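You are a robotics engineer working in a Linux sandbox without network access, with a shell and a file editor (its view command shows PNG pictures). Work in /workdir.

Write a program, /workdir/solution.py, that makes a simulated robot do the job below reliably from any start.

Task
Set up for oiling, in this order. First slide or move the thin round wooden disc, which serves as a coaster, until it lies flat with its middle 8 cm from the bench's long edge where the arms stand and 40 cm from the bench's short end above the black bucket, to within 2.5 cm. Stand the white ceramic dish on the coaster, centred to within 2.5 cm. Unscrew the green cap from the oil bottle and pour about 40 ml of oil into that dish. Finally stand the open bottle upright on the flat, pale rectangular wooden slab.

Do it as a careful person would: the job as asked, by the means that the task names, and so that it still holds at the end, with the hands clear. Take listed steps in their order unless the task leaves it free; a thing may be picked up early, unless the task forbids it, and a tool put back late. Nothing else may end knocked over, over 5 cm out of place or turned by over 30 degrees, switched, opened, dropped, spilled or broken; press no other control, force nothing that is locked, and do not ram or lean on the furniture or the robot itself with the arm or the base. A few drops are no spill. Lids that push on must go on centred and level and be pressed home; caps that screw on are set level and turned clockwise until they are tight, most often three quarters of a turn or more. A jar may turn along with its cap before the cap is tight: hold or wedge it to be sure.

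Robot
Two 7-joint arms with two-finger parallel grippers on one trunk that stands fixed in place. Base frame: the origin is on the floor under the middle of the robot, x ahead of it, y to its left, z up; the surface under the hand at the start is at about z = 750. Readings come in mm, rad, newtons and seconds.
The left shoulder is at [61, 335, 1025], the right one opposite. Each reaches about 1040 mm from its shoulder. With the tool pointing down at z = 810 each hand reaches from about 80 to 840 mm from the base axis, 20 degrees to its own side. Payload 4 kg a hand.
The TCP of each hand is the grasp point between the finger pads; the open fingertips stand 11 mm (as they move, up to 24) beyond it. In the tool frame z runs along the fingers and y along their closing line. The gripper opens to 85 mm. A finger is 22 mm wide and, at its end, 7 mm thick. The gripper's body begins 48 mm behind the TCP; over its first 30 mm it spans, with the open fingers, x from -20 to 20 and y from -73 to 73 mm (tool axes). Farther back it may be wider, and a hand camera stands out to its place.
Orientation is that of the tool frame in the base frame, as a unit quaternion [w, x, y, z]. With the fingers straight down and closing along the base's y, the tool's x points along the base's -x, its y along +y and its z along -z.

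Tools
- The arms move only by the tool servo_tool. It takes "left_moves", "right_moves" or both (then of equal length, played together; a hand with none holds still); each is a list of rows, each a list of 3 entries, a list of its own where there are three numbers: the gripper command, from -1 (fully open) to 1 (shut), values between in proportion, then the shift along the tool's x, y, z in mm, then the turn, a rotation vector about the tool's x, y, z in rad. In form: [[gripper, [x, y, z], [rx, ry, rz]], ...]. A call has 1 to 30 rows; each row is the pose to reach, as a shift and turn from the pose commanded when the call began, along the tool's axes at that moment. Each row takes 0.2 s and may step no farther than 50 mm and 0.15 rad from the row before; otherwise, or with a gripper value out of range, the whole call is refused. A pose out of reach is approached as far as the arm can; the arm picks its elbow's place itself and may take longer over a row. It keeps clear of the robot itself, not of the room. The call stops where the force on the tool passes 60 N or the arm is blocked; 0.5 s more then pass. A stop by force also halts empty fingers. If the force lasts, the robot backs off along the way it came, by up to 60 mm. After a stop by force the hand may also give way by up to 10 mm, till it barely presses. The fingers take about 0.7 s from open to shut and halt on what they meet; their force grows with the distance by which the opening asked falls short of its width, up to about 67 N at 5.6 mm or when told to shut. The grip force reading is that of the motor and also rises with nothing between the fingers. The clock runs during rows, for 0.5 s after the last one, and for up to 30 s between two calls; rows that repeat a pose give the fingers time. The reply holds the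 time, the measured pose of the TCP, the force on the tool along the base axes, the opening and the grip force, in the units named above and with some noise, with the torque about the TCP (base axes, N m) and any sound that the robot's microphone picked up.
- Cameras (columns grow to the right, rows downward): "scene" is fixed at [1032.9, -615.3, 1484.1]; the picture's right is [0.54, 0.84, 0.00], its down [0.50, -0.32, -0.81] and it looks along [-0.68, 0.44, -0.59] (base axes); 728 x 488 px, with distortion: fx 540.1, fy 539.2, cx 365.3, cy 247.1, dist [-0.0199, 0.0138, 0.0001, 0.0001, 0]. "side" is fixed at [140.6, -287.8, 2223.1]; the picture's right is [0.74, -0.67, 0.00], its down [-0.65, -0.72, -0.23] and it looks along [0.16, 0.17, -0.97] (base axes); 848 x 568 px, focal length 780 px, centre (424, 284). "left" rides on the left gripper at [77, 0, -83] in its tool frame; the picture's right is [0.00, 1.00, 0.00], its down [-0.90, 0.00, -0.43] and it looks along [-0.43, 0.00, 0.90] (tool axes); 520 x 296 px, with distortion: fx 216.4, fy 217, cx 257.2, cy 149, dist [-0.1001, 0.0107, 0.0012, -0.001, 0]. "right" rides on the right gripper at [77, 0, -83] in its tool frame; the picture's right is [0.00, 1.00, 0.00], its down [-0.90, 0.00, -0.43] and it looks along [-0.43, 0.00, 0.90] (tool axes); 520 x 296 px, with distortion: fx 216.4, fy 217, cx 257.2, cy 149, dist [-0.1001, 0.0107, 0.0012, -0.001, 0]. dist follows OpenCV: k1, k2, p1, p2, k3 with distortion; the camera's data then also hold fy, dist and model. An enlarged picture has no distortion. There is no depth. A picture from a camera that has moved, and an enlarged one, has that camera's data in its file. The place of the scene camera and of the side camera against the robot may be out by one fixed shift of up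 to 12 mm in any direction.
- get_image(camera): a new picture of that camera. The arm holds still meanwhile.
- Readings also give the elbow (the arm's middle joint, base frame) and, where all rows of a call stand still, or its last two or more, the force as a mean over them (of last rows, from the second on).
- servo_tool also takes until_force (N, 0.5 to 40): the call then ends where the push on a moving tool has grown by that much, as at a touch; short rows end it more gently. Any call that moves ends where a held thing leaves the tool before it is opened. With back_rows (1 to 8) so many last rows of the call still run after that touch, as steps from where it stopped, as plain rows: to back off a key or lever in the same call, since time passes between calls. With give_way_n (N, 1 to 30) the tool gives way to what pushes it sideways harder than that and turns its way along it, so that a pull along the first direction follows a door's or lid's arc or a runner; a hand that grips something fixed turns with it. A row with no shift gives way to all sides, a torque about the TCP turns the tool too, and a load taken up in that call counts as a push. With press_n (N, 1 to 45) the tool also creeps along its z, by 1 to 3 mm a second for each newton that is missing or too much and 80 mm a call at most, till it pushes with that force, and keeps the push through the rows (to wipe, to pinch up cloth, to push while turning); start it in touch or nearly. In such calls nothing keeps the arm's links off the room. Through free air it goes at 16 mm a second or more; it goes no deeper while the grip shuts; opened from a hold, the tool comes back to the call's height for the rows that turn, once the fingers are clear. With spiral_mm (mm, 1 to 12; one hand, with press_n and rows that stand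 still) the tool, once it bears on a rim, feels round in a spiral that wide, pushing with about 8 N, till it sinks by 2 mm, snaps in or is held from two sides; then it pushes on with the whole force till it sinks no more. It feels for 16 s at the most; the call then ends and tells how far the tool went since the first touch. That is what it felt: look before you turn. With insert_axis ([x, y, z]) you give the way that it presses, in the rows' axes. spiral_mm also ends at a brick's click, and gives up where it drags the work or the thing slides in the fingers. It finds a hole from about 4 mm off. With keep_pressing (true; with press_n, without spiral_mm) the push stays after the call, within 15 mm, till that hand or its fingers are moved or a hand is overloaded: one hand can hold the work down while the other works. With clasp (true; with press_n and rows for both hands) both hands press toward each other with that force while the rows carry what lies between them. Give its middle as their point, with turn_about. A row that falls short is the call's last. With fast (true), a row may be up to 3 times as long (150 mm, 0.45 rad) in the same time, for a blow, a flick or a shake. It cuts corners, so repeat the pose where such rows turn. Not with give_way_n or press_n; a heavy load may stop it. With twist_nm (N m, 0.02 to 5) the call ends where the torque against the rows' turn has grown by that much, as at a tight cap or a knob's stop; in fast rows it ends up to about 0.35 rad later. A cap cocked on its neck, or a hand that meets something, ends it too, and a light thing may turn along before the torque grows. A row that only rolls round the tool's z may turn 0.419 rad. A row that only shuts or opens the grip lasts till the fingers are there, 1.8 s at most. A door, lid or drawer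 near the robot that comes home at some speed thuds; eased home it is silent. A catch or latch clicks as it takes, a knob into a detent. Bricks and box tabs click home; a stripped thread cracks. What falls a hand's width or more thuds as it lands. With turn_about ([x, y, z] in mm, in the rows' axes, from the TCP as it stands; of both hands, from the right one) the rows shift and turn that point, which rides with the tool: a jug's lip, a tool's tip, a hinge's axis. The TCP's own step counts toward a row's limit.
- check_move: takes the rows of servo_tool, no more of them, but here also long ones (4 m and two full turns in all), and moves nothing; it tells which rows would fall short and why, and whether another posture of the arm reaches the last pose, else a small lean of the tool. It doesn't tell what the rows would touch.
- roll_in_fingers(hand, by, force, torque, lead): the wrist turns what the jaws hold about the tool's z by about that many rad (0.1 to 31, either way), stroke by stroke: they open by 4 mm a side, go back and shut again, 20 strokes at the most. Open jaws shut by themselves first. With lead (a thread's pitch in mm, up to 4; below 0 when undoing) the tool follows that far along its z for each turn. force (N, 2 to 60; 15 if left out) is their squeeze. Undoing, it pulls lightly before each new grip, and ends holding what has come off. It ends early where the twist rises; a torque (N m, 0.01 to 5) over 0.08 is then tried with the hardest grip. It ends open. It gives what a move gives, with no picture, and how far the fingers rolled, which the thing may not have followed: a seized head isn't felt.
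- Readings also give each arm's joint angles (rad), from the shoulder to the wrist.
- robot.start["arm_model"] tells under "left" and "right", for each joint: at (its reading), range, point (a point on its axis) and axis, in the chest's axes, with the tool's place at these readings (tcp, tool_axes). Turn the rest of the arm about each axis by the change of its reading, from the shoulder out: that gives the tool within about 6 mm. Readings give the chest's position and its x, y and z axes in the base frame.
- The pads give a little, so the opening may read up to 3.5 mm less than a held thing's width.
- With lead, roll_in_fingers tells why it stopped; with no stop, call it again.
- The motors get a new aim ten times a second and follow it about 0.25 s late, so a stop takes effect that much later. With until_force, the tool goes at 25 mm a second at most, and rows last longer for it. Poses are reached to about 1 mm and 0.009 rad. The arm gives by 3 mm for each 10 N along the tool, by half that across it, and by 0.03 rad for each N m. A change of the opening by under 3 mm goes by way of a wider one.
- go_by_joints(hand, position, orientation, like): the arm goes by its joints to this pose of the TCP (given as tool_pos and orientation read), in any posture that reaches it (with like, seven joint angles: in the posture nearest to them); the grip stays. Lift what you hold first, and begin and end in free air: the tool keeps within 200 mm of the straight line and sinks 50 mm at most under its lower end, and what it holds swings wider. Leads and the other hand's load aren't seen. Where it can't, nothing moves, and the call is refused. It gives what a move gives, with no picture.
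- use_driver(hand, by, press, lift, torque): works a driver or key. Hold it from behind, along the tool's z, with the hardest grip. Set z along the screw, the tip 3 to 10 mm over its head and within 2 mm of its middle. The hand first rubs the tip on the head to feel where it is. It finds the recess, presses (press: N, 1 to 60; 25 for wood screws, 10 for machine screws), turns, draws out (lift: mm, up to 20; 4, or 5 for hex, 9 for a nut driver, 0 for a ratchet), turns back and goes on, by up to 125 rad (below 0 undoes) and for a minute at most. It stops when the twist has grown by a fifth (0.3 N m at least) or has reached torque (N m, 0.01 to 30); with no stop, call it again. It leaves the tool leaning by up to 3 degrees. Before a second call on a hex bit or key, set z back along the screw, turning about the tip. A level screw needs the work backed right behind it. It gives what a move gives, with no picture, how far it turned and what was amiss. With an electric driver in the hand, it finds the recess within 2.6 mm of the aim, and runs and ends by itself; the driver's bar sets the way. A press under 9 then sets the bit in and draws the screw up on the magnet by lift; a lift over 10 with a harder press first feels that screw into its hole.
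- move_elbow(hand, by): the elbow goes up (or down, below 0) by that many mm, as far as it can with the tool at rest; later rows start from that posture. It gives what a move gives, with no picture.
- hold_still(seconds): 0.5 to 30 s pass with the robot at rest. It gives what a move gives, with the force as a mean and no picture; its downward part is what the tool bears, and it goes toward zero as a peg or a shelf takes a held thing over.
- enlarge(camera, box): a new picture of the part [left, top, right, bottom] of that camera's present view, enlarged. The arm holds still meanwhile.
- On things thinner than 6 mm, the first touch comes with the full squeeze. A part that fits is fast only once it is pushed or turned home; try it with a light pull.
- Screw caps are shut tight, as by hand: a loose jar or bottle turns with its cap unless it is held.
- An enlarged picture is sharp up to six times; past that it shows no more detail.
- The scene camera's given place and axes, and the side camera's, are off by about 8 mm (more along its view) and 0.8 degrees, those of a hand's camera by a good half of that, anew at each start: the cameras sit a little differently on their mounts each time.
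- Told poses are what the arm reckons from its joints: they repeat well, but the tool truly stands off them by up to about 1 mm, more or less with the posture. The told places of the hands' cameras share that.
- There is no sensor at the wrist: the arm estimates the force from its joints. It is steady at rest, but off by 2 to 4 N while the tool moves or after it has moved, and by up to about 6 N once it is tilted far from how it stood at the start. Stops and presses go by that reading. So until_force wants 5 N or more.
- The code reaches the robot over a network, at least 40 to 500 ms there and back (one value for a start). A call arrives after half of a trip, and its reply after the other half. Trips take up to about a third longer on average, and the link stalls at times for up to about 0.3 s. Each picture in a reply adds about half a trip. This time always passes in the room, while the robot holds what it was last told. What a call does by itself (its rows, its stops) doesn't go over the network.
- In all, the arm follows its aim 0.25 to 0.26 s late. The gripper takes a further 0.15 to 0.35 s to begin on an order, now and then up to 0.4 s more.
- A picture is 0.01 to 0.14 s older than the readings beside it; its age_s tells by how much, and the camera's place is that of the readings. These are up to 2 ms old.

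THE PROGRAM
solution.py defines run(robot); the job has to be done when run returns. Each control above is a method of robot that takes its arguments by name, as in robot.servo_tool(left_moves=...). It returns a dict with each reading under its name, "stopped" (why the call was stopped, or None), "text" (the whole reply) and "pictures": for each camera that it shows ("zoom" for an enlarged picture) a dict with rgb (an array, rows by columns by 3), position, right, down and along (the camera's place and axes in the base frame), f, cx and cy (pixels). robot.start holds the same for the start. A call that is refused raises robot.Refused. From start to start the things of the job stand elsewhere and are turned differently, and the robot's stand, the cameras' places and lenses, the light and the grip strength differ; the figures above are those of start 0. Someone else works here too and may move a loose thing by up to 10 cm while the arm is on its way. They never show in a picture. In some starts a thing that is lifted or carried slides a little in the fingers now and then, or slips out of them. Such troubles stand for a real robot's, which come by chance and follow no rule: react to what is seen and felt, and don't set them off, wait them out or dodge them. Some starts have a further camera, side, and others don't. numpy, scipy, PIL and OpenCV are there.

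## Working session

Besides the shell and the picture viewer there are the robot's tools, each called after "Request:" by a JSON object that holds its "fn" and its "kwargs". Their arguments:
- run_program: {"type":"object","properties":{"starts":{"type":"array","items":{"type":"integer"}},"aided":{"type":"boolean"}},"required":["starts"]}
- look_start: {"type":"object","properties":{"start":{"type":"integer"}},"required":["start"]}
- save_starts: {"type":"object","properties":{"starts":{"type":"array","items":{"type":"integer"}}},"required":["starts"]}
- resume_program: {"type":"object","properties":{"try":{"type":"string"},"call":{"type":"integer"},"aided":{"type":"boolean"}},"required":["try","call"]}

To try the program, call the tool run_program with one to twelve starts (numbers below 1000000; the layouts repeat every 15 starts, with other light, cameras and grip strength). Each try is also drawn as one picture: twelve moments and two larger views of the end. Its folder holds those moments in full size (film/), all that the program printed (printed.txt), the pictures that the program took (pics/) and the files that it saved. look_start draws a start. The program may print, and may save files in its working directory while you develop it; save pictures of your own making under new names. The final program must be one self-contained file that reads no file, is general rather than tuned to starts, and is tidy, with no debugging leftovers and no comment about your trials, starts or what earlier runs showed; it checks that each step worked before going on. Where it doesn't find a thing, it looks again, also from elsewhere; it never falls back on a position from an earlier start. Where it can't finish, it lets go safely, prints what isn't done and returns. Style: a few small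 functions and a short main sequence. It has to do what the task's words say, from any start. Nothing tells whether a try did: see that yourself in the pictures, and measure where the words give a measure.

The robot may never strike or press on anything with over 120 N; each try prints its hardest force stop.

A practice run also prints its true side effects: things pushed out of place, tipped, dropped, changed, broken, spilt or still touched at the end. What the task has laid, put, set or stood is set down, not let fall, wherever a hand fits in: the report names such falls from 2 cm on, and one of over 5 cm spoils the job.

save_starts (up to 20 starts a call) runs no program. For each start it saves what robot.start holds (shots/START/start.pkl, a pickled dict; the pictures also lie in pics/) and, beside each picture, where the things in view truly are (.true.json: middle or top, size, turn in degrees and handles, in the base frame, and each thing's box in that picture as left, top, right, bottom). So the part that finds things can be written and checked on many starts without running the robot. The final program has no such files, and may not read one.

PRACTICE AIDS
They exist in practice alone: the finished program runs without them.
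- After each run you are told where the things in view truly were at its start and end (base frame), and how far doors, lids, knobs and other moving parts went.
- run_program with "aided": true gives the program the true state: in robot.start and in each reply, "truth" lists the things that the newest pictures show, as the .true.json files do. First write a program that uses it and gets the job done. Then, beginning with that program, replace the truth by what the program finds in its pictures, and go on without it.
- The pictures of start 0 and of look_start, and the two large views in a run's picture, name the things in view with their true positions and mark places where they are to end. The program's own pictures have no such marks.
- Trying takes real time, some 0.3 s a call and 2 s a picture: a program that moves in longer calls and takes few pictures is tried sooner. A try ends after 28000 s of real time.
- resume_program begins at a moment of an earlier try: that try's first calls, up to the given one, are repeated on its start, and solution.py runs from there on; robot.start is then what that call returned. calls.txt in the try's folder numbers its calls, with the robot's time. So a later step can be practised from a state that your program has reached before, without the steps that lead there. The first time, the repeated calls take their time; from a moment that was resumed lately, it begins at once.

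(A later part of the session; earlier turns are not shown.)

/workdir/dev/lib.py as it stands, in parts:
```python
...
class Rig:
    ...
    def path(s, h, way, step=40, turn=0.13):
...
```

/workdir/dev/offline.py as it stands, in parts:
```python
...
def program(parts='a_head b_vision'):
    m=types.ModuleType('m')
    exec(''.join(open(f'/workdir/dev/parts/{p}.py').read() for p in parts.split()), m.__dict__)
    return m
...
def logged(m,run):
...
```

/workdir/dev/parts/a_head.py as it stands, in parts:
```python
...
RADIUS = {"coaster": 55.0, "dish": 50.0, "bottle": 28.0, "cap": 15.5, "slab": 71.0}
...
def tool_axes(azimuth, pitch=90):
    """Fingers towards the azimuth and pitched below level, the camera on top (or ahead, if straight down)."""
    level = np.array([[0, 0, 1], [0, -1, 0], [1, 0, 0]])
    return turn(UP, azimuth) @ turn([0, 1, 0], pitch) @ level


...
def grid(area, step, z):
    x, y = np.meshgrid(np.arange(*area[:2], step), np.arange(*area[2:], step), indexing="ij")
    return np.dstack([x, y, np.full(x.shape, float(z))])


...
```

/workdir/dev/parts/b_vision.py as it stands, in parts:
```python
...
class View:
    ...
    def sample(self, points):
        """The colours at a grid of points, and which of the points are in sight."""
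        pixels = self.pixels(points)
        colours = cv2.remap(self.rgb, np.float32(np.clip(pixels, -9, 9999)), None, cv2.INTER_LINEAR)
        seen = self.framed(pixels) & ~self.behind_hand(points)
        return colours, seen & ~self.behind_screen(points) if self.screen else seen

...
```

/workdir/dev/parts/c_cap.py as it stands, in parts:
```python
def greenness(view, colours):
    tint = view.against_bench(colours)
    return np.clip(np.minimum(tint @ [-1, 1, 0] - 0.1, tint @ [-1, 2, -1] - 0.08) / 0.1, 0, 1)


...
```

```bash
cd /workdir && cat dev/parts/e_job.py
```

```text
# ---------------------------------------------------------------- what is known

SURVEY = {  # x, y, z, azimuth, pitch
    "left": [(470, 0, 1130, -90, 90), (700, 130, 1130, 0, 65), (420, 200, 1150, 0, 72)],
    "right": [(480, -150, 1130, 90, 90), (660, -250, 1130, 0, 65), (420, -330, 1150, 0, 72)],
}


class Job:
    """The arms, and what has been seen of the bench and the things on it."""

    def __init__(self, robot):
        readings = dict(robot.start)
        self.arms = self.left, self.right = Arm(robot, readings, "left"), Arm(robot, readings, "right")
        self.corner, self.places, self.slab_turn, self.clutter = None, {}, 0, []
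        self.capped, self.oil = True, 0.0

    @property
    def coaster_goal(self):
        return self.corner + COASTER_FROM_CORNER

    def off_bench(self, places, margin):
        """How far places lie outside the bench, less a margin along its edges."""
        x, y = np.moveaxis((places - self.corner)[..., :2], -1, 0)
        return beyond(x, margin, 690 - margin) + beyond(y, -np.inf, -margin)

    def posts(self, but):
        """Everything but one thing as upright cylinders: x, y, radius, top, and the weight of keeping off."""
        posts = [(*post, 0.15) for post in self.clutter]
        for name, place in self.places.items():
            top = place[2] + HEIGHT[name]
            if name == "slab":
                corners = (SLAB_CORNERS[:4] - 14 * np.sign(SLAB_CORNERS[:4])) @ turn(UP, self.slab_turn)[:2, :2].T
                posts += [(*place[:2], 54, top, 1)] + [(*corner, 20, top, 1) for corner in place[:2] + corners]
            elif name != but:
                posts.append((*place[:2], RADIUS[name], top, 1))
        return posts

    def fit(self, name, views, area, foot):
        """The best fit of a thing standing at this height: its score (1 is just enough), place and turn."""
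        if name == "bottle":
            score, place = find_bottle(views, area, foot, self.capped)
            return score / (0.4 if self.capped else 0.28), place, 0
        score, place, angle = find_outline(views, name, area, foot)
        return score / 0.33, place, angle

    def note(self, name, place, angle):
        self.places[name] = place
        if name == "slab":
            self.slab_turn = angle

    def search(self, name, views):
        """Look for a thing all over the bench, and on its base if it has one. Tells whether it was found."""
        area = self.corner[0] - 10, self.corner[0] + 700, self.corner[1] - 900, self.corner[1] + 10
        fits = [self.fit(name, views, area, BENCH)]
        base, reach = BASES.get(name, (None, 0))
        if base in self.places:
            fits.append(self.fit(name, views, around(self.places[base], 100), BENCH + HEIGHT[base]))
            fits = [fit for fit in fits if (apart(fit[1], self.places[base]) < reach) == (fit[1][2] > BENCH)]
        score, place, angle = max(fits, key=lambda fit: fit[0], default=(0, None, 0))
        if score > 1:
            self.note(name, place, angle)
        return score > 1

    def check(self, name, *views):
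        """Look for a thing round its last place. Tells how far it is from there: infinitely far, if not seen."""
        last = self.places[name]
        score, place, angle = self.fit(name, views, around(last, 125), last[2])
        if score < 1.35:  # a faint likeness will do only where the thing is expected
            score, place, angle = self.fit(name, views, around(last, 45), last[2])
            if score < 0.8 or apart(place, last) > 12:
                return np.inf
        self.note(name, place, angle)
        return apart(place, last)

    def stands(self, name):
        """Whether a thing stands in the middle of its base."""
        return self.places[name][2] > BENCH and apart(self.places[name], self.places[BASES[name][0]]) < 15


def tour(job, shift):
    """Pictures of the whole bench from both hands."""
    views = [arm.look() for arm in job.arms if not arm.sideways]
    for arm in job.arms:
        arm.set_posture(sideways=False)
    for arm in job.arms:
        arm.grip = -1.0
        for *place, azimuth, pitch in SURVEY[arm.side]:
            arm.travel(np.add(place, shift), tool_axes(azimuth, pitch))
            views.append(arm.look())
        arm.park()
        views.append(arm.look())
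    return views


def survey(job):
    """Find the bench's corner, the things of the job and the clutter, from other places too if need be."""
    for shift in ((0, 0, 0), (-50, 60, -40), (30, -50, -70)):
        views, missing = tour(job, shift), ["bench's corner"]
        if job.corner is None:
            calibrate(job.arms, views)
            score, corner, _ = find_outline(views, "corner", WORK_AREA)
            if score < 0.33:
                continue
            job.corner = corner
        missing = []
        for name, (base, _) in BASES.items():
            if not (name in job.places and job.stands(name) and job.check(name, *views) < 12):
                found = {thing: job.search(thing, views) for thing in (base, name)}
                if not found[name] or not (found[base] or job.places[name][2] > BENCH):
                    missing += [thing for thing in found if not found[thing]]
        if not missing:
            job.clutter = [post for post in find_clutter(views) if not job.off_bench(post[:3], 60)
                           and all(apart(post[:3], place) > RADIUS[name] + 35 for name, place in job.places.items())]
            return True
    print("Not found: " + ", ".join(missing))
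    return False


# ---------------------------------------------------------------- handling

def close_in(job, arm, name, stages):
    """Bring the empty hand up to a thing by stages, looking at each one and starting anew if it has moved.

    A stage is a way back along the fingers and a way up from the grip, which is returned.
    """
    for _ in range(4):
        offset, axes = best_grip(job, arm, name, job.places[name], 110)[1]
        for index, (back, up) in enumerate(stages):
            pose = job.places[name] + offset - back * axes[:, 2] + up * UP, axes
            if index == 0:
                arm.travel(*pose)
            elif back + up > 0:
                arm.move(pose)
            else:
                arm.follow([pose], 5, until_force=10)
            moved = job.check(name, arm.look())
            if index == 0 and moved == np.inf:
                raise Trouble(f"the {name} is not where it was")
            if moved > 12:
                break
        else:
            return offset, axes
    raise Trouble(f"the {name} does not keep its place")


def take(arm, name):
    arm.set_gap(0)
    arm.holds, arm.slide = name, 0.0
    check_hold(arm)


def check_hold(arm):
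    if beyond(arm.gap, *HELD_GAP[arm.holds]):
        name, arm.holds = arm.holds, None
        raise Trouble(f"the {arm.side} hand does not have the {name}")


def carry(job, arm, foot, grip):
    arm.move(*route(job, arm, arm.holds, foot, grip), pace=25)
    check_hold(arm)


def set_down(arm, drop):
    """Lower what the hand holds until it stands, which should be after about this drop."""
    if not arm.lower(drop + 10):
        raise Trouble(f"the {arm.holds} met nothing to stand on")


def release(arm):
    """Open the hand and draw it back along its fingers."""
    arm.set_gap(85 if arm.sideways else 45)
    arm.holds = None
    arm.shift(-60 * arm.pose[1][:, 2], pace=15)


def put_aside(job, arm):
    """Stand the dish or the bottle that the hand holds on the nearest free spot of the bench."""
    name, tcp = arm.holds, arm.pose[0]
    if name == "bottle":
        look_at_bottle(job)
    spots = grid(around(tcp, 200), 20, BENCH).reshape(-1, 3)
    spot, grip = best_grip(job, arm, name, spots, 60, apart(spots, tcp) + job.off_bench(spots, 80) ** 2)
    height = max(tcp[2] - grip[0][2] - BENCH, 40 + arm.slide)
    arm.shift((BENCH + height + grip[0][2] - tcp[2]) * UP, pace=10)
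    carry(job, arm, spot + height * UP, grip)
    set_down(arm, height)
    release(arm)
    job.places[name] = spot


def let_go(job):
    """Put down safely whatever the hands have, and take them clear."""
    for arm in (job.right, job.left):
        with suppress(Trouble, arm.robot.Refused):
            if arm.holds:
                check_hold(arm)
                lay_cap_down(job) if arm.holds == "cap" else put_aside(job, arm)
        with suppress(Trouble, arm.robot.Refused):
            if arm.holds:
                arm.lower(arm.pose[0][2] - BENCH - 25)
            release(arm)
            arm.park()


def watch(job, place):
    """Bring the right hand to where its camera sees a place past the left hand."""
    poses = [(np.append((place - 170 * heading(azimuth))[:2], CLEAR), tool_axes(azimuth, pitch))
             for azimuth, pitch in product((70, 50, 90, 30), (58, 66))]
    job.right.grip = -1.0
    job.right.travel(*min(poses, key=lambda pose: strain(job.right, *pose)))


def take_dish(job):
    """Take the dish by its rim with the left hand and lift it just higher than the coaster."""
    arm = job.left
    arm.grip = 0.0
    close_in(job, arm, "dish", [(230, 0), (110, 0), (55, 0), (0, 0)])
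    take(arm, "dish")
    arm.shift((BENCH + 45 - job.places["dish"][2]) * UP, pace=10)
    check_hold(arm)


def take_bottle(job):
    """Take the standing bottle from the side with the left hand, unless that has it already."""
    arm = job.left
    if arm.holds == "bottle":
        return
    arm.grip = -1.0
    if not arm.sideways:
        arm.set_posture(sideways=True)
    offset, axes = close_in(job, arm, "bottle", [(70, 190), (50, 110)])
    for back in (50, 20, 0):
        arm.move((job.places["bottle"] + offset - back * axes[:, 2], axes), pace=15)
        across, up, capped = find_neck(arm.look(), back)
        if max(abs(across), abs(up)) > 11:
            raise Trouble("the bottle is not in front of the fingers")
    job.capped = capped
    take(arm, "bottle")


def look_at_bottle(job):
    """See whether the bottle in the hand has its cap on, and how far it has slid down in the fingers."""
    _, up, capped = find_neck(job.left.look())
    job.left.slide = np.clip(-0.7 * up, 0, 35)
    if capped is not None:
        job.capped = capped
    return abs(up) < 17


def check_bottle(job):
    check_hold(job.left)
    if not look_at_bottle(job):
        raise Trouble("the bottle has slid in the fingers")


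def bring_bottle(job, foot, grip):
    """Lift the bottle in the hand a little and carry it, low over the bench, until its foot is at this place."""
    arm = job.left
    arm.shift(max(BENCH + 32 + GRIP_HEIGHT + arm.slide - arm.pose[0][2], 0) * UP, pace=10)
    check_bottle(job)
    carry(job, arm, foot + arm.slide * UP, grip)
    check_bottle(job)


# ---------------------------------------------------------------- the steps

def place_coaster(job):
    """Slide the disc to its place under two fingertips."""
    arm = job.right
    if job.places["dish"][2] > BENCH:
        take_dish(job)
        put_aside(job, job.left)
        job.left.park()
    arm.grip = 0.3
    for _ in range(5):
        offset, axes = close_in(job, arm, "coaster", [(0, 170), (0, 70), (0, 12)])
        if not arm.lower(22) or job.check("coaster", arm.look()) > 10:
            continue
        way = route(job, arm, "coaster", job.coaster_goal, (offset, axes), freedom=(1, 1, 0, 0))
        arm.follow([(np.append(place[:2], arm.pose[0][2]), axes) for place, _ in way], 15, press_n=10)
        job.places["coaster"] = np.append((arm.pose[0] - offset)[:2], BENCH)
        arm.shift(110 * UP, pace=25)
        if job.check("coaster", arm.look()) == np.inf:
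            raise Trouble("the coaster did not come along")
        if apart(job.places["coaster"], job.coaster_goal) < 7:
            return arm.park()
    raise Trouble("the coaster does not get to its place")


def place_dish(job):
    """Stand the dish in the middle of the coaster."""
    arm, coaster = job.left, job.places["coaster"]

    def check_coaster(height):
        rim = coaster + (height + HEIGHT["dish"]) * UP, RADIUS["dish"] + 3
        if 12 < job.check("coaster", arm.look(screen=rim)) < np.inf:
            raise Trouble("the coaster is no longer in its place")

    take_dish(job)
    carry(job, arm, *best_grip(job, arm, "dish", coaster + 45 * UP, 60))
    check_coaster(45)
    set_down(arm, 15)
    check_coaster(HEIGHT["coaster"])
    release(arm)
    arm.shift(70 * UP)
    job.places["dish"] = coaster + HEIGHT["coaster"] * UP
    if job.check("dish", arm.look()) > 12:
        raise Trouble("the dish does not stand in the middle of the coaster")
    arm.park()


def unscrew_cap(job):
    """Stand the bottle where both hands reach it, hold it, screw off its cap and lay that on the bench."""
    arm = job.right
    take_bottle(job)
    spots = grid(around(job.coaster_goal + [100, 190, 0], 150), 20, BENCH).reshape(-1, 3)
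    costs = (strain(arm, spots + 200 * UP, tool_axes(30)) + job.off_bench(spots, 70) ** 2
             + apart(spots, job.coaster_goal + [90, 170, 0]) / 2)
    spot, grip = best_grip(job, job.left, "bottle", spots, 60, costs)
    bring_bottle(job, spot + 25 * UP, grip)
    set_down(job.left, 25)
    job.places["bottle"] = spot
    arm.grip, axes = -0.1, tool_axes(bearing(spot - arm.shoulder))
    arm.travel(spot + 235 * UP, axes)
    if job.check("bottle", arm.look()) > 20:
        raise Trouble("the cap is not in sight")
    arm.move((job.places["bottle"] + 200 * UP, axes))
    arm.move((job.places["bottle"] + 170 * UP, axes), pace=5, until_force=10)
    for _ in range(3):
        reply = arm.call("roll_in_fingers", hand="right", by=-12, force=30, torque=2, lead=-3)
        if "come off" in (reply["stopped"] or ""):
            arm.grip, arm.holds = 1.0, "cap"
            break
    arm.shift(25 * UP, pace=8)
    look_at_bottle(job)
    arm.unwind()
    if job.capped or not arm.holds:
        raise Trouble("the cap has not come off")
    lay_cap_down(job)
    arm.park()


def lay_cap_down(job):
    """Lay the cap on a free spot near by, clear of the left hand, without taking it over the dish."""
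    arm, tcp, (left_tcp, left_axes) = job.right, job.right.pose[0], job.left.pose
    posts = job.posts("cap") + [(*(left_tcp + left_axes @ ball[:3])[:2], ball[3] + 15, CLEAR, 1) for ball in HAND]
    spots = grid(around(tcp, 330), 20, BENCH + 25).reshape(-1, 3)
    ways = tcp + np.linspace(0, 1, 15)[:, None, None] * (spots - tcp)
    spot_costs = (job.off_bench(spots, 70) ** 2 + apart(spots, tcp)
                  + beyond(apart(ways, job.places["dish"]).min(0), 90, np.inf) ** 2)
    choices = []
    for axes in map(tool_axes, range(-30, 121, 30)):
        costs = crowding(posts, spots, axes, with_load("cap", 25 * UP, axes)) + strain(arm, spots, axes) + spot_costs
        choices.append((costs.min(), spots[costs.argmin()], axes))
    _, spot, axes = min(choices, key=lambda choice: choice[0])
    check_hold(arm)
    arm.move((np.append(spot[:2], tcp[2]), axes), (spot + 15 * UP, axes), pace=25)
    set_down(arm, 15)
    release(arm)
    job.places["cap"] = spot - 25 * UP


def pouring_pose(dish, tilt, slide=0, azimuth=-95):
    """The left hand's pose that tips the bottle towards the dish, with the lip drawing up to its middle."""
    tipping = turn(heading(azimuth), tilt)
    lip = dish + np.interp(tilt, (0, 50), (125, 10)) * heading(azimuth + 90)
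    tcp = lip - tipping @ ((83 - slide) * UP + 2 * heading(azimuth) + 12 * heading(azimuth - 90))
    return np.append(tcp[:2], dish[2] + 94), tipping @ tool_axes(azimuth, SIDE_PITCH)


def pour_oil(job):
    """Tip the bottle little by little while the right hand's camera gauges the oil in the dish."""
    arm, eye = job.left, job.right
    take_bottle(job)
    eye.grip = -1.0
    eye.travel(job.places["dish"] + [-20, -170, 150], tool_axes(0))
    view = eye.look()
    if job.check("dish", view) > 12:
        raise Trouble("the dish is no longer in its place")
    middle = view.pixels(job.places["dish"] + 30 * UP)
    box = np.clip(middle + [[-80, -60], [80, 60]], 0, view.rgb.shape[1::-1]).ravel().tolist()
    dish = centre_dish(eye.zoom(box), job.places["dish"])

    def gauge(wait):
        eye.call("hold_still", seconds=wait)
        return oil_in_dish(eye.zoom(box), dish)

    def tip(*tilts):
        arm.move(*[pouring_pose(dish, tilt, arm.slide) for tilt in tilts], pace=15)

    tcp, axes = pouring_pose(dish, 0)
    offset = GRIP_HEIGHT * UP - 2 * axes[:, 2]
    bring_bottle(job, tcp - offset, (offset, axes))
    try:
        tilt, ml = 60, job.oil
        tip(*range(10, tilt + 1, 10))
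        while ml < DOSE_ML - AFTERFLOW_ML and tilt < 110:
            before, ml = ml, gauge(0.5)
            if ml - before < 2.5 and ml < DOSE_ML - AFTERFLOW_ML:
                tilt += np.clip((DOSE_ML - 12 - ml) / 9, 0.4, 3)
                tip(tilt)
                check_bottle(job)
    finally:
        tip(*range(60, -1, -10))
        job.oil = gauge(1)
    eye.park()
    if job.oil < DOSE_ML - AFTERFLOW_ML:
        raise Trouble("too little oil has come")


def place_bottle(job):
    """Stand the open bottle in the middle of the slab."""
    arm, eye = job.left, job.right
    take_bottle(job)
    for _ in range(4):
        watch(job, job.places["slab"])
        job.check("slab", eye.look())
        foot, grip = best_grip(job, arm, "bottle", job.places["slab"] + HEIGHT["slab"] * UP, 60)
        bring_bottle(job, foot + 20 * UP, grip)
        touched = arm.lower(30)
        if job.check("slab", eye.look()) < 12 and touched:
            break
    else:
        raise Trouble("the slab is not under the bottle")
    release(arm)
    job.places["bottle"] = foot
    if np.abs(find_neck(arm.look(), 60)[:2]).max() > 12:
        raise Trouble("the bottle does not stand where it was put")
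    arm.park()
    watch(job, job.places["dish"])
    if job.check("dish", eye.look()) > 12:
        raise Trouble("the dish is no longer in its place")
    eye.park()


Step = namedtuple("Step", "task do is_done")
STEPS = [
    Step("slide the coaster into place", place_coaster, lambda job: apart(job.places["coaster"], job.coaster_goal) < 15),
    Step("stand the dish on the coaster", place_dish, lambda job: job.stands("dish")),
    Step("unscrew the cap", unscrew_cap, lambda job: not job.capped),
    Step("pour the oil", pour_oil, lambda job: job.oil >= DOSE_ML - AFTERFLOW_ML),
    Step("stand the bottle on the slab", place_bottle, lambda job: job.stands("bottle")),
]


def run(robot):
    job, to_do = Job(robot), list(STEPS)
    for _ in range(8):
        try:
            if not survey(job):
                break
            for step in STEPS:
                to_do = [step for step in STEPS if not step.is_done(job)]
                if step in to_do:
                    step.do(job)
            return
        except (Trouble, robot.Refused) as trouble:
            print(f"Trouble: {trouble}")
            let_go(job)
    print("Not done: " + ", ".join(step.task for step in to_do))
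```

```bash
cd /workdir && cat dev/tail.py dev/offline.py dev/ed.py dev/show.sh; ls runs | tail -30; ls my | tail -20
```

```text
# ================= development logging (not part of the program)
import pickle as _pk, time as _time, traceback as _tb
np.set_printoptions(precision=1, suppress=True, linewidth=200)
_TRUE = {}; _LOG = {'views': []}; _JOB = []
_NAMES = {'coaster': 'thin plinth', 'dish': 'oil dish', 'slab': 'square plinth', 'bottle': 'oil bottle'}
_call = Arm.call
def _logged(self, control, **a):
    r = _call(self, control, **a); _LOG['n'] = _LOG.get('n', 0) + 1
    for t in r.get('truth') or []:
        old = _TRUE.get(t['name'])
        if old and 'centre' in t and np.linalg.norm(np.subtract(old['centre'], t['centre'])) > 3 and 'cap' not in t['name']:
            print('      truth', t['name'], old['centre'], '->', t['centre'], 'tilt', t.get('tilt'))
        _TRUE[t['name']] = t
    if control == 'go_by_joints': print('   #', _LOG['n'], 'joints', self.side, r[self.side + '_joint angles'], 't', r['t'])
    if r['stopped'] or 'short' in r['text']: print('   #', _LOG['n'], self.side, control, 'STOP', (r['stopped'] or [l for l in r['text'].split('\n') if 'short' in l][0])[:160], self.pose[0], 'gap', self.gap)
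    return r
Arm.call = _logged
_vinit = View.__init__
def _v(self, picture, arm, screen=None):
    _vinit(self, picture, arm, screen)
    _LOG['views'].append(dict(picture, tool=arm.pose, gap=arm.gap, side=arm.side, n=_LOG.get('n', 0), truth=dict(_TRUE), holds=arm.holds, screen=screen))
View.__init__ = _v
def _wrap(name, show):
    f = globals()[name]
    def g(*a, **k):
        r = f(*a, **k); print('   #', _LOG.get('n'), name, show(r, *a, **k)); return r
    globals()[name] = g
_wrap('find_outline', lambda r, v, n, *a, **k: f'{n} {r[0]:.2f} {r[1]} {r[2]}')
_wrap('find_bottle', lambda r, *a, **k: f'{r[0]:.2f} {r[1]}')
_wrap('find_neck', lambda r, *a, **k: f'{r[0]:.1f} {r[1]:.1f} {r[2]}')
_wrap('oil_in_dish', lambda r, *a, **k: f'{r:.1f} t {_JOB[0].left.readings["t"]} tilt {np.degrees(np.arccos((_JOB[0].left.pose[1] @ tool_axes(0, SIDE_PITCH)[2])[2])):.1f}')
_wrap('best_grip', lambda r, j, arm, n, *a, **k: f'{n} {r[0]} az {bearing(r[1][1][:, 2] + 1e-3 * r[1][1][:, 0]):.0f} z {r[1][1][2, 2]:.2f} cam {bearing(r[1][1][:, 0]):.0f}')
_wrap('route', lambda r, *a, **k: ' '.join(str(p.round().astype(int)) for p, _ in r[::max(1, len(r) // 5)]))
def _meth(name):
    f = getattr(Job, name)
    def g(self, n, *a, **k):
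        r = f(self, n, *a, **k); t = _TRUE.get(_NAMES[n])
        print('    ', name, n, round(float(r), 1), 'err', t and n in self.places and (self.places[n] - t['centre'])[:2]); return r
    setattr(Job, name, g)
_meth('search'); _meth('check')
_jinit = Job.__init__
def _j(self, robot): _jinit(self, robot); _JOB[:] = [self]
Job.__init__ = _j
def _step(k, f):
    def g(job):
        print('==', k, '#', _LOG.get('n'), 't', job.left.readings['t']); _LOG.setdefault('states', {})[_LOG.get('n')] = _state(job); return f(job)
    return g
def _state(job):
    import copy
    return copy.deepcopy(({k: v for k, v in vars(job).items() if k not in ('arms', 'left', 'right')}, [{k: v for k, v in vars(a).items() if k not in ('robot', 'readings')} for a in job.arms]))
STEPS = [s._replace(do=_step(s.task, s.do)) for s in STEPS]
survey = _step('survey', survey); let_go = _step('let go', let_go)
_run = run
def run(robot):
    import sys as _sys, io
    _out = _sys.stdout; _sys.stdout = _buf = io.StringIO()
    try:
        _before(robot); _run(robot); print('! oil', round(_JOB[0].oil, 1)); _after(_JOB[0])
    except Exception as e: print('EXC', repr(e)); print(_tb.format_exc()[-1500:])
    job = _JOB[0]; _LOG['end'] = _state(job); print('end t', job.left.readings['t'], 'calls', _LOG.get('n')); _sys.stdout = _out; open('log.txt', 'w').write(_buf.getvalue()); print(''.join(l for l in _buf.getvalue().splitlines(True) if l.startswith(('EXC', 'Trouble', 'Not ', 'end t', '!'))))
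    _pk.dump(_LOG, open('log.pkl', 'wb'))

def _before(robot): pass
def _after(job): pass
import pickle, sys, numpy as np, types
sys.path.insert(0,'/workdir/dev')
def program(parts='a_head b_vision'):
    m=types.ModuleType('m')
    exec(''.join(open(f'/workdir/dev/parts/{p}.py').read() for p in parts.split()), m.__dict__)
    return m
class A:
    def __init__(s,n): s.side=n; s.mount_error=np.zeros(6); s.gap=85; s.pose=None; s.bench_tint=0
def raw(k):
    f=f'/workdir/runs/{"009" if k in (0,4,10) else "010"}_start{k}/views.pkl'
    return pickle.load(open(f,'rb'))
def views(m,k):
    vs,truth=raw(k); arms={n:A(n) for n in('left','right')}; out=[]
    for v in vs:
        if v['cam'] in arms:
            a=arms[v['cam']]; a.pose=tuple(v['tool'][:2]); out.append(m.View(v,a))
    return list(arms.values()),out,truth
def logged(m,run):
    L=pickle.load(open(f'/workdir/runs/{run}/log.pkl','rb')); arms={}
    for st in L['end'][1]:
        a=A(st['side']); a.mount_error=st['mount_error']; a.bench_colour=st['bench_colour']; arms[a.side]=a
    out={}
    for v in L['views']:
        a=arms[v['side']]; a.pose=v['tool']; a.gap=v['gap']; w=m.View(v,a,v.get('screen')); w.truth=v['truth']; w.holds=v['holds']; w.zoomed='dist' not in v; out[v['n']]=w
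    return out,L
def edit(p,*pairs):
    p='/workdir/dev/'+p; s=open(p).read()
    for a,b in pairs:
        if isinstance(a,tuple): a=s[s.index(a[0]):s.index(a[1]) if a[1] else None]
        assert s.count(a)==1,(s.count(a),a)
        s=s.replace(a,b)
    open(p,'w').write(s)
#!/bin/bash
# show.sh run from-regex to-regex
sed -n "/$2/,/$3/p" /workdir/runs/$1/log.txt | grep -v "joints\| route " | sed 's/   # \([0-9]*\) find_\(outline \)\?/\1:/; s/      truth//; s/\.0\([],]\)/\1/g; s/\. / /g; s/\.\]/]/g; s/oil //; s/  */ /g; s/servo_tool STOP stopped in row [0-9]* ([a-z]* hand): the force.*go[t]* /touch /' | cut -c1-230 | paste -sd'|' | sed 's/|== /\n== /g' | fold -w 250
013_start13
014_start11
014_start14
014_start2
014_start3
015_start11
015_start14
015_start19
015_start3
016_start12
016_start2
016_start4
016_start5
016_start6
016_start7
016_start8
016_start9
017_start4
018_start15
018_start16
018_start17
018_start18
018_start20
018_start21
018_start22
018_start23
018_start24
018_start25
018_start26
018_start28
cal.pkl
hover.png
left.png
m.png
ring.png
scene0.png
scene1.png
scene2.png
sets.pkl
side.png
z.png
```

```bash
cd /workdir/dev && cat > /tmp/neck.py <<'E'
import sys,re,glob,os; sys.path.insert(0,'/workdir/dev')
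from offline import *
import cv2
from scipy import ndimage
m=program('a_head b_vision c_cap d_arm e_job')
rows=[]
for d in sorted(glob.glob('/workdir/runs/01[5-8]_start*')):
    run=os.path.basename(d)
    try: V,L=logged(m,run)
    except Exception as e: print(run,e); continue
    txt=open(d+'/log.txt').read()
    off=[int(x) for x in re.findall(r'# (\d+) right roll_in_fingers STOP.*come off',txt)]
    for n,res in re.findall(r'# (\d+) find_neck (.*)',txt):
        n=int(n); v=V.get(n)
        if v is None: continue
        t=v.truth.get('oil bottle')
        tcp,axes=v.tool
        back=0
        if v.gap>70 and t:
            back=float((np.array(t['centre'])-tcp)[:2]@axes[:2,2])-2
            back=min((0,20,50,60),key=lambda b:abs(b-back))
        rows.append((run,n,back,not(off and n>off[0]),v,res))
import pickle
def probe(view,back):
    tcp, axes = view.tool
    ahead, _, upright = m.tool_axes(0, m.SIDE_PITCH) @ axes.T
    across, up = np.moveaxis(m.grid((-28, 28, 100, 175), 0.5, 0)[..., :2], -1, 0)
    front = tcp + (back + 2) * axes[:, 2] - m.GRIP_HEIGHT * upright - m.RADIUS["cap"] * ahead
    colours, seen = view.sample(front + across[..., None] * axes[:, 1] + up[..., None] * upright)
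    g=m.greenness(view, cv2.GaussianBlur(colours, (0, 0), 1))*seen
    return colours,g
import collections
st=collections.defaultdict(list); tiles=[]
for run,n,back,capped,v,res in rows:
    c,g=probe(v,back)
    st[(capped,back)].append(((g>0.5).sum()/4,run,n,res))
    if not capped and (back>0 or abs(float(res.split()[1]))>6): tiles.append(np.hstack([np.flipud(c.transpose(1,0,2)),np.flipud(np.dstack([g.T*255]*3))]))
for k,x in sorted(st.items()):
    x.sort(); print(k,len(x),'low',x[:3],'high',x[-3:])
print(len(tiles))
tiles=tiles[:42]; tiles+= [tiles[0]*0]*(-len(tiles)%6)
cv2.imwrite('/workdir/my/necks.png',np.vstack([np.hstack(tiles[i:i+6]) for i in range(0,len(tiles),6)])[...,::-1])
E
python /tmp/neck.py; ./show.sh 018_start26 "== unscrew" "== pour"
```

```text
017_start4 [Errno 2] No such file or directory: '/workdir/runs/017_start4/log.pkl'
(False, 0) 445 low [(np.float64(30.0), '018_start23', 89, '-8.0 -2.0 False'), (np.float64(34.25), '016_start6', 133, '7.6 0.5 False'), (np.float64(34.75), '016_start5', 132, '11.7 1.5 False')] high [(np.float64(172.0), '016_start2', 216, '1.8 -30.0 False'), (np.float64(221.5), '018_start15', 167, '0.9 -21.0 True'), (np.float64(224.5), '018_start15', 163, '1.1 -21.5 True')]
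(False, 20) 5 low [(np.float64(32.0), '018_start18', 123, '8.3 0.5 False'), (np.float64(41.0), '016_start12', 265, '2.1 1.0 False'), (np.float64(41.5), '016_start12', 218, '1.3 0.5 False')] high [(np.float64(41.5), '016_start12', 218, '1.3 0.5 False'), (np.float64(54.5), '016_start2', 255, '1.1 0.5 False'), (np.float64(56.5), '015_start14', 149, '2.0 -1.0 False')]
(False, 50) 7 low [(np.float64(19.0), '016_start12', 216, '8.9 0.5 False'), (np.float64(19.75), '018_start18', 121, '9.2 1.0 False'), (np.float64(23.5), '016_start12', 263, '7.7 0.0 False')] high [(np.float64(33.25), '018_start24', 174, '1.9 0.5 False'), (np.float64(42.75), '016_start2', 253, '2.1 2.0 False'), (np.float64(48.75), '015_start14', 147, '2.7 2.5 False')]
(False, 60) 21 low [(np.float64(12.75), '018_start17', 167, 'inf inf None'), (np.float64(20.25), '018_start18', 205, '9.4 2.0 False'), (np.float64(24.5), '018_start23', 176, '-6.9 -1.0 False')] high [(np.float64(57.0), '016_start6', 187, '2.9 0.5 False'), (np.float64(59.75), '016_start5', 192, '3.9 1.0 False'), (np.float64(66.75), '016_start8', 183, '3.2 1.5 False')]
(True, 0) 90 low [(np.float64(239.75), '018_start24', 70, '-0.0 0.5 True'), (np.float64(243.75), '018_start24', 68, '0.6 0.5 True'), (np.float64(264.75), '018_start24', 65, '-0.4 -1.0 True')] high [(np.float64(492.25), '016_start12', 73, '0.9 -10.0 True'), (np.float64(524.5), '015_start19', 69, '1.9 -12.5 True'), (np.float64(622.25), '016_start2', 68, '2.2 -31.5 True')]
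(True, 20) 26 low [(np.float64(312.25), '018_start24', 63, '-0.2 1.0 True'), (np.float64(343.75), '015_start11', 62, '-0.5 2.0 True'), (np.float64(369.0), '015_start3', 62, '0.2 0.0 True')] high [(np.float64(437.5), '016_start5', 62, '0.2 0.5 True'), (np.float64(444.25), '016_start2', 107, '0.2 -0.5 True'), (np.float64(510.25), '018_start28', 62, '0.2 0.0 True')]
(True, 50) 26 low [(np.float64(346.5), '015_start3', 60, '1.5 2.0 True'), (np.float64(347.5), '018_start26', 59, '-0.7 2.5 True'), (np.float64(351.5), '018_start21', 65, '0.4 0.0 True')] high [(np.float64(418.25), '018_start25', 61, '-0.0 0.5 True'), (np.float64(424.25), '016_start2', 105, '1.1 1.0 True'), (np.float64(535.5), '018_start28', 60, '0.5 0.5 True')]
101
== unscrew the cap # 52 t 118.8| # 53 best_grip bottle [434.1 314.2 750 ] az -70 z -0.14 cam -70|55:bottle 0.75 [434.8 313.2 750 ]| check bottle 1.2 err [ 0.8 -2.8]|57:bottle 0.81 [434.9 311.6 750 ]| check bottle 1.6 err [ 0.9 -4.4]|59:neck -0.7 2.5 
True|61:neck 0.3 1.0 True|63:neck -0.4 0.5 True| # 64 best_grip bottle [512.2 118 750 ] az -70 z -0.14 cam -70| bottle [433, 315, 829] -> [433, 316, 860] tilt 0|66:neck 1.0 0.0 True| bottle [433, 316, 860] -> [510, 122, 851] tilt 1|68:neck 0.3 -3.5 T
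rue| bottle [510, 122, 851] -> [509, 126, 830] tilt 4| # 69 left touch [511.6 118.8 829.5] gap 53.6|71:bottle 0.75 [505.3 129 750 ]| check bottle 13.0 err [-3.7 3 ]| # 75 right roll_in_fingers STOP it has come off its thread and is still held [503.7 
131.7 942.6] gap 29.2|77:neck 2.4 -7.5 False| # 81 right touch [574.8 20.9 787.2] gap 29.2
== pour the # 84 t 311.8[ WARN:0@3.663] global loadsave.cpp:1063 imwrite_ Unsupported depth image for selected encoder is fallbacked to CV_8U.
```

View /workdir/my/necks.png

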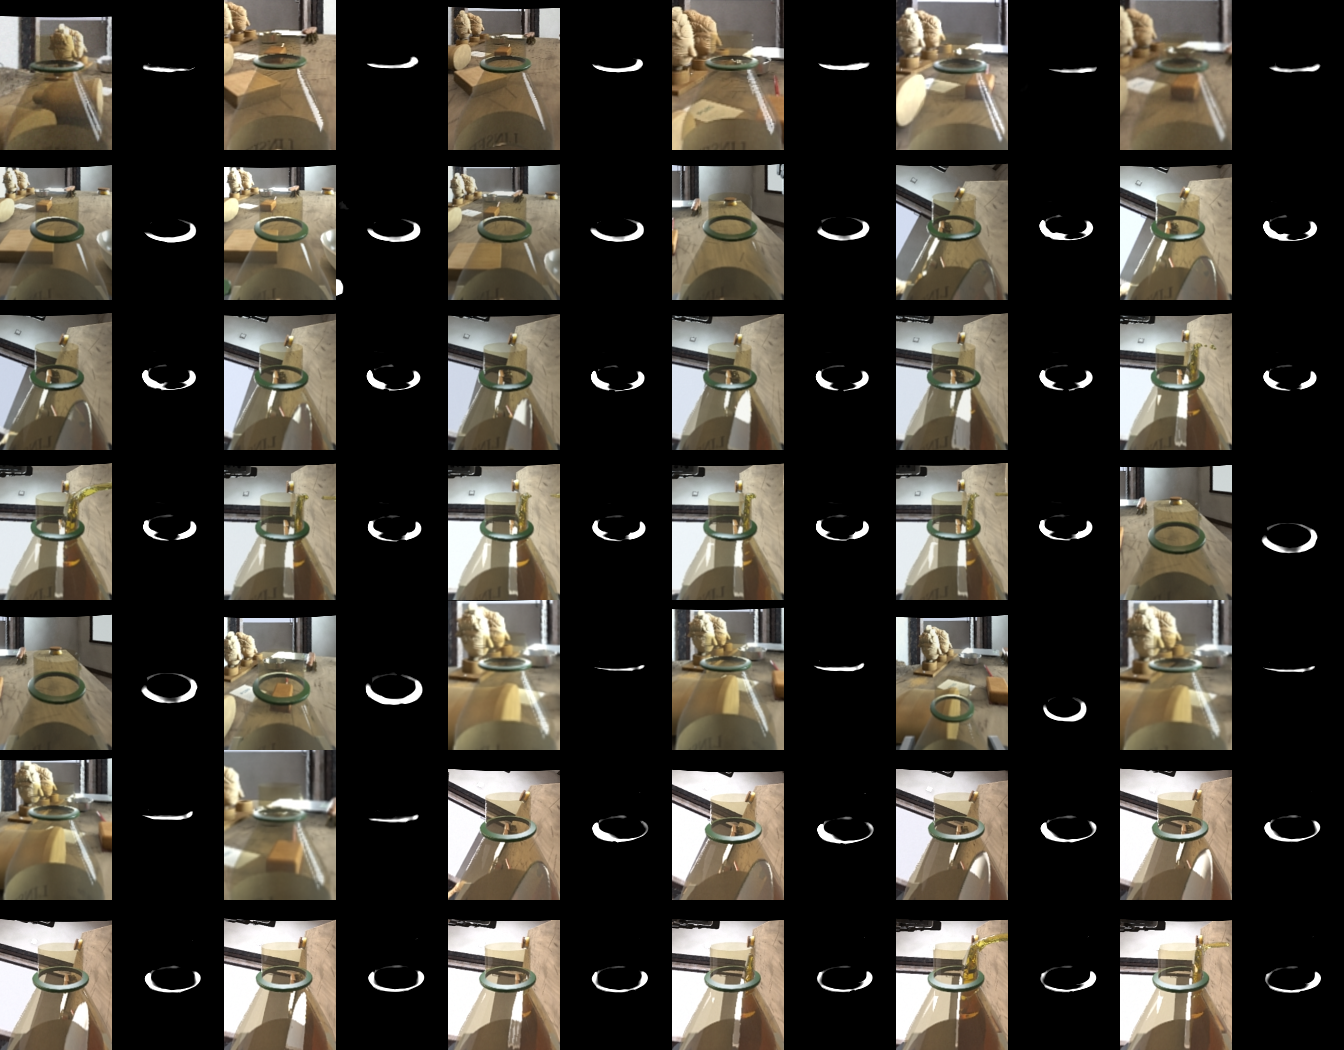

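```bash
cd /workdir/dev && cat >> /tmp/neck.py <<'E'
print('-----')
for thr in (0.5,0.2,0.0):
    st=collections.defaultdict(list)
    for run,n,back,capped,v,res in rows:
        c,g=probe(v,back); green=g>thr
        patches = ndimage.label(ndimage.binary_closing(ndimage.binary_opening(green), np.ones((9, 17))))[0]
        areas = np.bincount(patches.ravel(), minlength=2)[1:] / 4
        neck=patches==1+areas.argmax()
        across, up = np.moveaxis(m.grid((-28, 28, 100, 175), 0.5, 0)[..., :2], -1, 0)
        th=ndimage.distance_transform_edt(green&neck).max()/2
        r=res.split()
        st[(capped,back>0)].append((areas.max(),th,across[neck].mean() if neck.any() else 99,(up[neck].min()-139-float(r[1])) if neck.any() and r[1]!='inf' else 0))
    for k,x in sorted(st.items()):
        x=np.array(x); print(thr,k,len(x),'area',x[:,0].min(),x[:,0].max(),'thick',np.percentile(x[:,1],[0,2,98,100]).round(1),'across',np.percentile(x[:,2],[0,5,95,100]).round(1),'dup',x[:,3].min(),x[:,3].max())
E
python /tmp/neck.py 2>&1 | sed -n '/-----/,$p'
```

```text
-----
0.5 (False, False) 445 area 12.5 240.5 thick [1.  1.4 2.1 2.5] across [-9.2 -7.9 11.  14.6] dup -0.5 3.5
0.5 (False, True) 33 area 6.5 65.5 thick [1.  1.  2.1 2.1] across [-6.9 -4.8  9.3 11.5] dup -1.5 1.5
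0.5 (True, False) 90 area 293.5 652.25 thick [ 5.   5.2  8.5 11.3] across [-0.9 -0.5  3.3  4.1] dup -0.5 3.5
0.5 (True, True) 52 area 330.5 582.0 thick [6.5 7.  9.  9.5] across [-1.6 -1.2  1.7  1.9] dup -1.5 3.0
0.2 (False, False) 445 area 22.75 384.0 thick [1.4 1.5 2.5 4.3] across [-8.8 -7.2  8.4 12. ] dup -23.5 2.0
0.2 (False, True) 33 area 20.25 82.25 thick [1.  1.  2.3 2.5] across [-5.6 -2.7  7.2  8.7] dup -1.5 1.5
0.2 (True, False) 90 area 314.0 673.0 thick [ 5.   5.4  8.6 11.8] across [-0.8 -0.4  3.3  4.2] dup -0.5 3.5
0.2 (True, True) 52 area 376.25 605.5 thick [6.6 7.3 9.  9.5] across [-1.6 -1.2  1.5  2.3] dup -1.5 0.5
0.0 (False, False) 445 area 29.0 638.25 thick [1.4 1.8 3.6 4.7] across [-7.9 -6.1  4.1  7.8] dup -26.5 2.0
0.0 (False, True) 33 area 30.5 146.25 thick [1.1 1.4 2.6 2.7] across [-5.3 -1.6  6.7  8. ] dup -5.5 1.5
0.0 (True, False) 90 area 323.5 692.5 thick [ 5.   5.4  9.  12.4] across [-0.9 -0.4  3.4  4.3] dup -5.0 3.0
0.0 (True, True) 52 area 392.0 622.0 thick [ 6.8  7.5  9.5 10. ] across [-1.4 -1.1  1.6  2.6] dup -11.0 0.5
```

```bash
cd /workdir/dev && sed -i '/^print(.-----.)/,$d' /tmp/neck.py && cat >> /tmp/neck.py <<'E'
print('-----')
for thr,op in ((0.5,0),(0.35,0),(0.35,1),(0.3,1)):
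    st=collections.defaultdict(list)
    for run,n,back,capped,v,res in rows:
        c,g=probe(v,back); green=g>thr-back/300
        if op: green=ndimage.binary_opening(green)
        patches = ndimage.label(ndimage.binary_closing(green, np.ones((9, 17))))[0]
        areas = np.bincount(patches.ravel(), minlength=2)[1:] / 4
        neck=patches==1+areas.argmax()
        across, up = np.moveaxis(m.grid((-28, 28, 100, 175), 0.5, 0)[..., :2], -1, 0)
        th=ndimage.distance_transform_edt(green&neck).max()/2
        r=res.split()
        st[(capped,back>0)].append((areas.max(),th,across[neck].mean() if neck.any() else 99,(up[neck].min()-139-float(r[1])) if neck.any() and r[1]!='inf' else 0))
    for k,x in sorted(st.items()):
        x=np.array(x); print(thr,op,k,len(x),'area',np.sort(x[:,0])[:3],x[:,0].max(),'thick',np.percentile(x[:,1],[0,2,98,100]).round(1),'across',np.percentile(x[:,2],[0,5,95,100]).round(1),'dup',np.sort(x[:,3])[:3],x[:,3].max())
E
python /tmp/neck.py 2>&1 | sed -n '/-----/,$p'
```

```text
-----
0.5 0 (False, False) 445 area [19.25 21.   21.5 ] 252.5 thick [1.  1.4 2.1 2.5] across [-8.6 -5.8  7.4 11.9] dup [-1. -1. -1.] 2.5
0.5 0 (False, True) 33 area [20.75 26.   28.  ] 76.5 thick [1.  1.  2.2 2.2] across [-2.4 -0.4  6.   7.7] dup [-5.  -1.5 -1. ] 1.5
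0.5 0 (True, False) 90 area [312.   316.25 334.5 ] 652.25 thick [ 5.   5.2  8.5 11.3] across [-1.2 -0.5  3.3  4. ] dup [-0.5 -0.5 -0.5] 3.5
0.5 0 (True, True) 52 area [376.5  382.25 384.25] 599.5 thick [6.5 7.  9.  9.5] across [-1.7 -1.3  1.3  2.2] dup [-1.5 -1.5 -1. ] 1.0
0.35 0 (False, False) 445 area [25.25 26.   28.25] 263.0 thick [1.1 1.4 2.2 3.5] across [-8.2 -5.   4.6 10.3] dup [-19.5  -1.   -1. ] 2.0
0.35 0 (False, True) 33 area [25.   34.5  35.25] 94.25 thick [1.  1.  2.5 2.5] across [-2.  -0.3  5.9  6.9] dup [-5.5 -2.  -1. ] 1.5
0.35 0 (True, False) 90 area [317.75 326.25 340.75] 663.25 thick [ 5.   5.4  8.5 11.5] across [-1.  -0.5  3.3  4.2] dup [-0.5 -0.5 -0.5] 3.5
0.35 0 (True, True) 52 area [388.75 398.   410.5 ] 605.75 thick [6.5 7.  9.  9.5] across [-1.6 -1.2  1.4  2.2] dup [-2.  -1.5 -1. ] 1.0
0.35 1 (False, False) 445 area [15.5 17.  19. ] 257.0 thick [1.1 1.4 2.2 3.5] across [-9.  -7.5 10.2 12.2] dup [-19.5  -1.   -1. ] 2.5
0.35 1 (False, True) 33 area [21.25 24.5  24.75] 84.0 thick [1.  1.  2.5 2.5] across [-14.5  -2.7   7.5   8.7] dup [-2. -1. -1.] 17.5
0.35 1 (True, False) 90 area [310.5  312.5  328.25] 663.0 thick [ 5.   5.4  8.5 11.5] across [-0.8 -0.4  3.3  4.1] dup [-0.5 -0.5 -0.5] 3.5
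0.35 1 (True, True) 52 area [375.   378.75 387.25] 605.5 thick [6.5 7.  9.  9.5] across [-1.6 -1.2  1.5  2.3] dup [-2.  -1.5 -1. ] 1.0
0.3 1 (False, False) 445 area [18.25 21.25 21.25] 290.75 thick [1.1 1.5 2.2 4. ] across [-8.9 -7.3 10.  12.2] dup [-20.  -1.  -1.] 2.5
0.3 1 (False, True) 33 area [21.75 26.25 27.5 ] 87.0 thick [1.  1.1 2.5 2.5] across [-2.7 -0.3  7.2  8.5] dup [-5.5 -2.  -1. ] 1.5
0.3 1 (True, False) 90 area [311.   313.25 331.75] 665.5 thick [ 5.   5.4  8.5 11.5] across [-0.8 -0.4  3.3  4.1] dup [-0.5 -0.5 -0.5] 3.5
0.3 1 (True, True) 52 area [376.   381.25 392.75] 607.25 thick [6.5 7.3 9.  9.6] across [-1.6 -1.1  1.6  2.4] dup [-2.  -1.5 -1. ] 0.5
```

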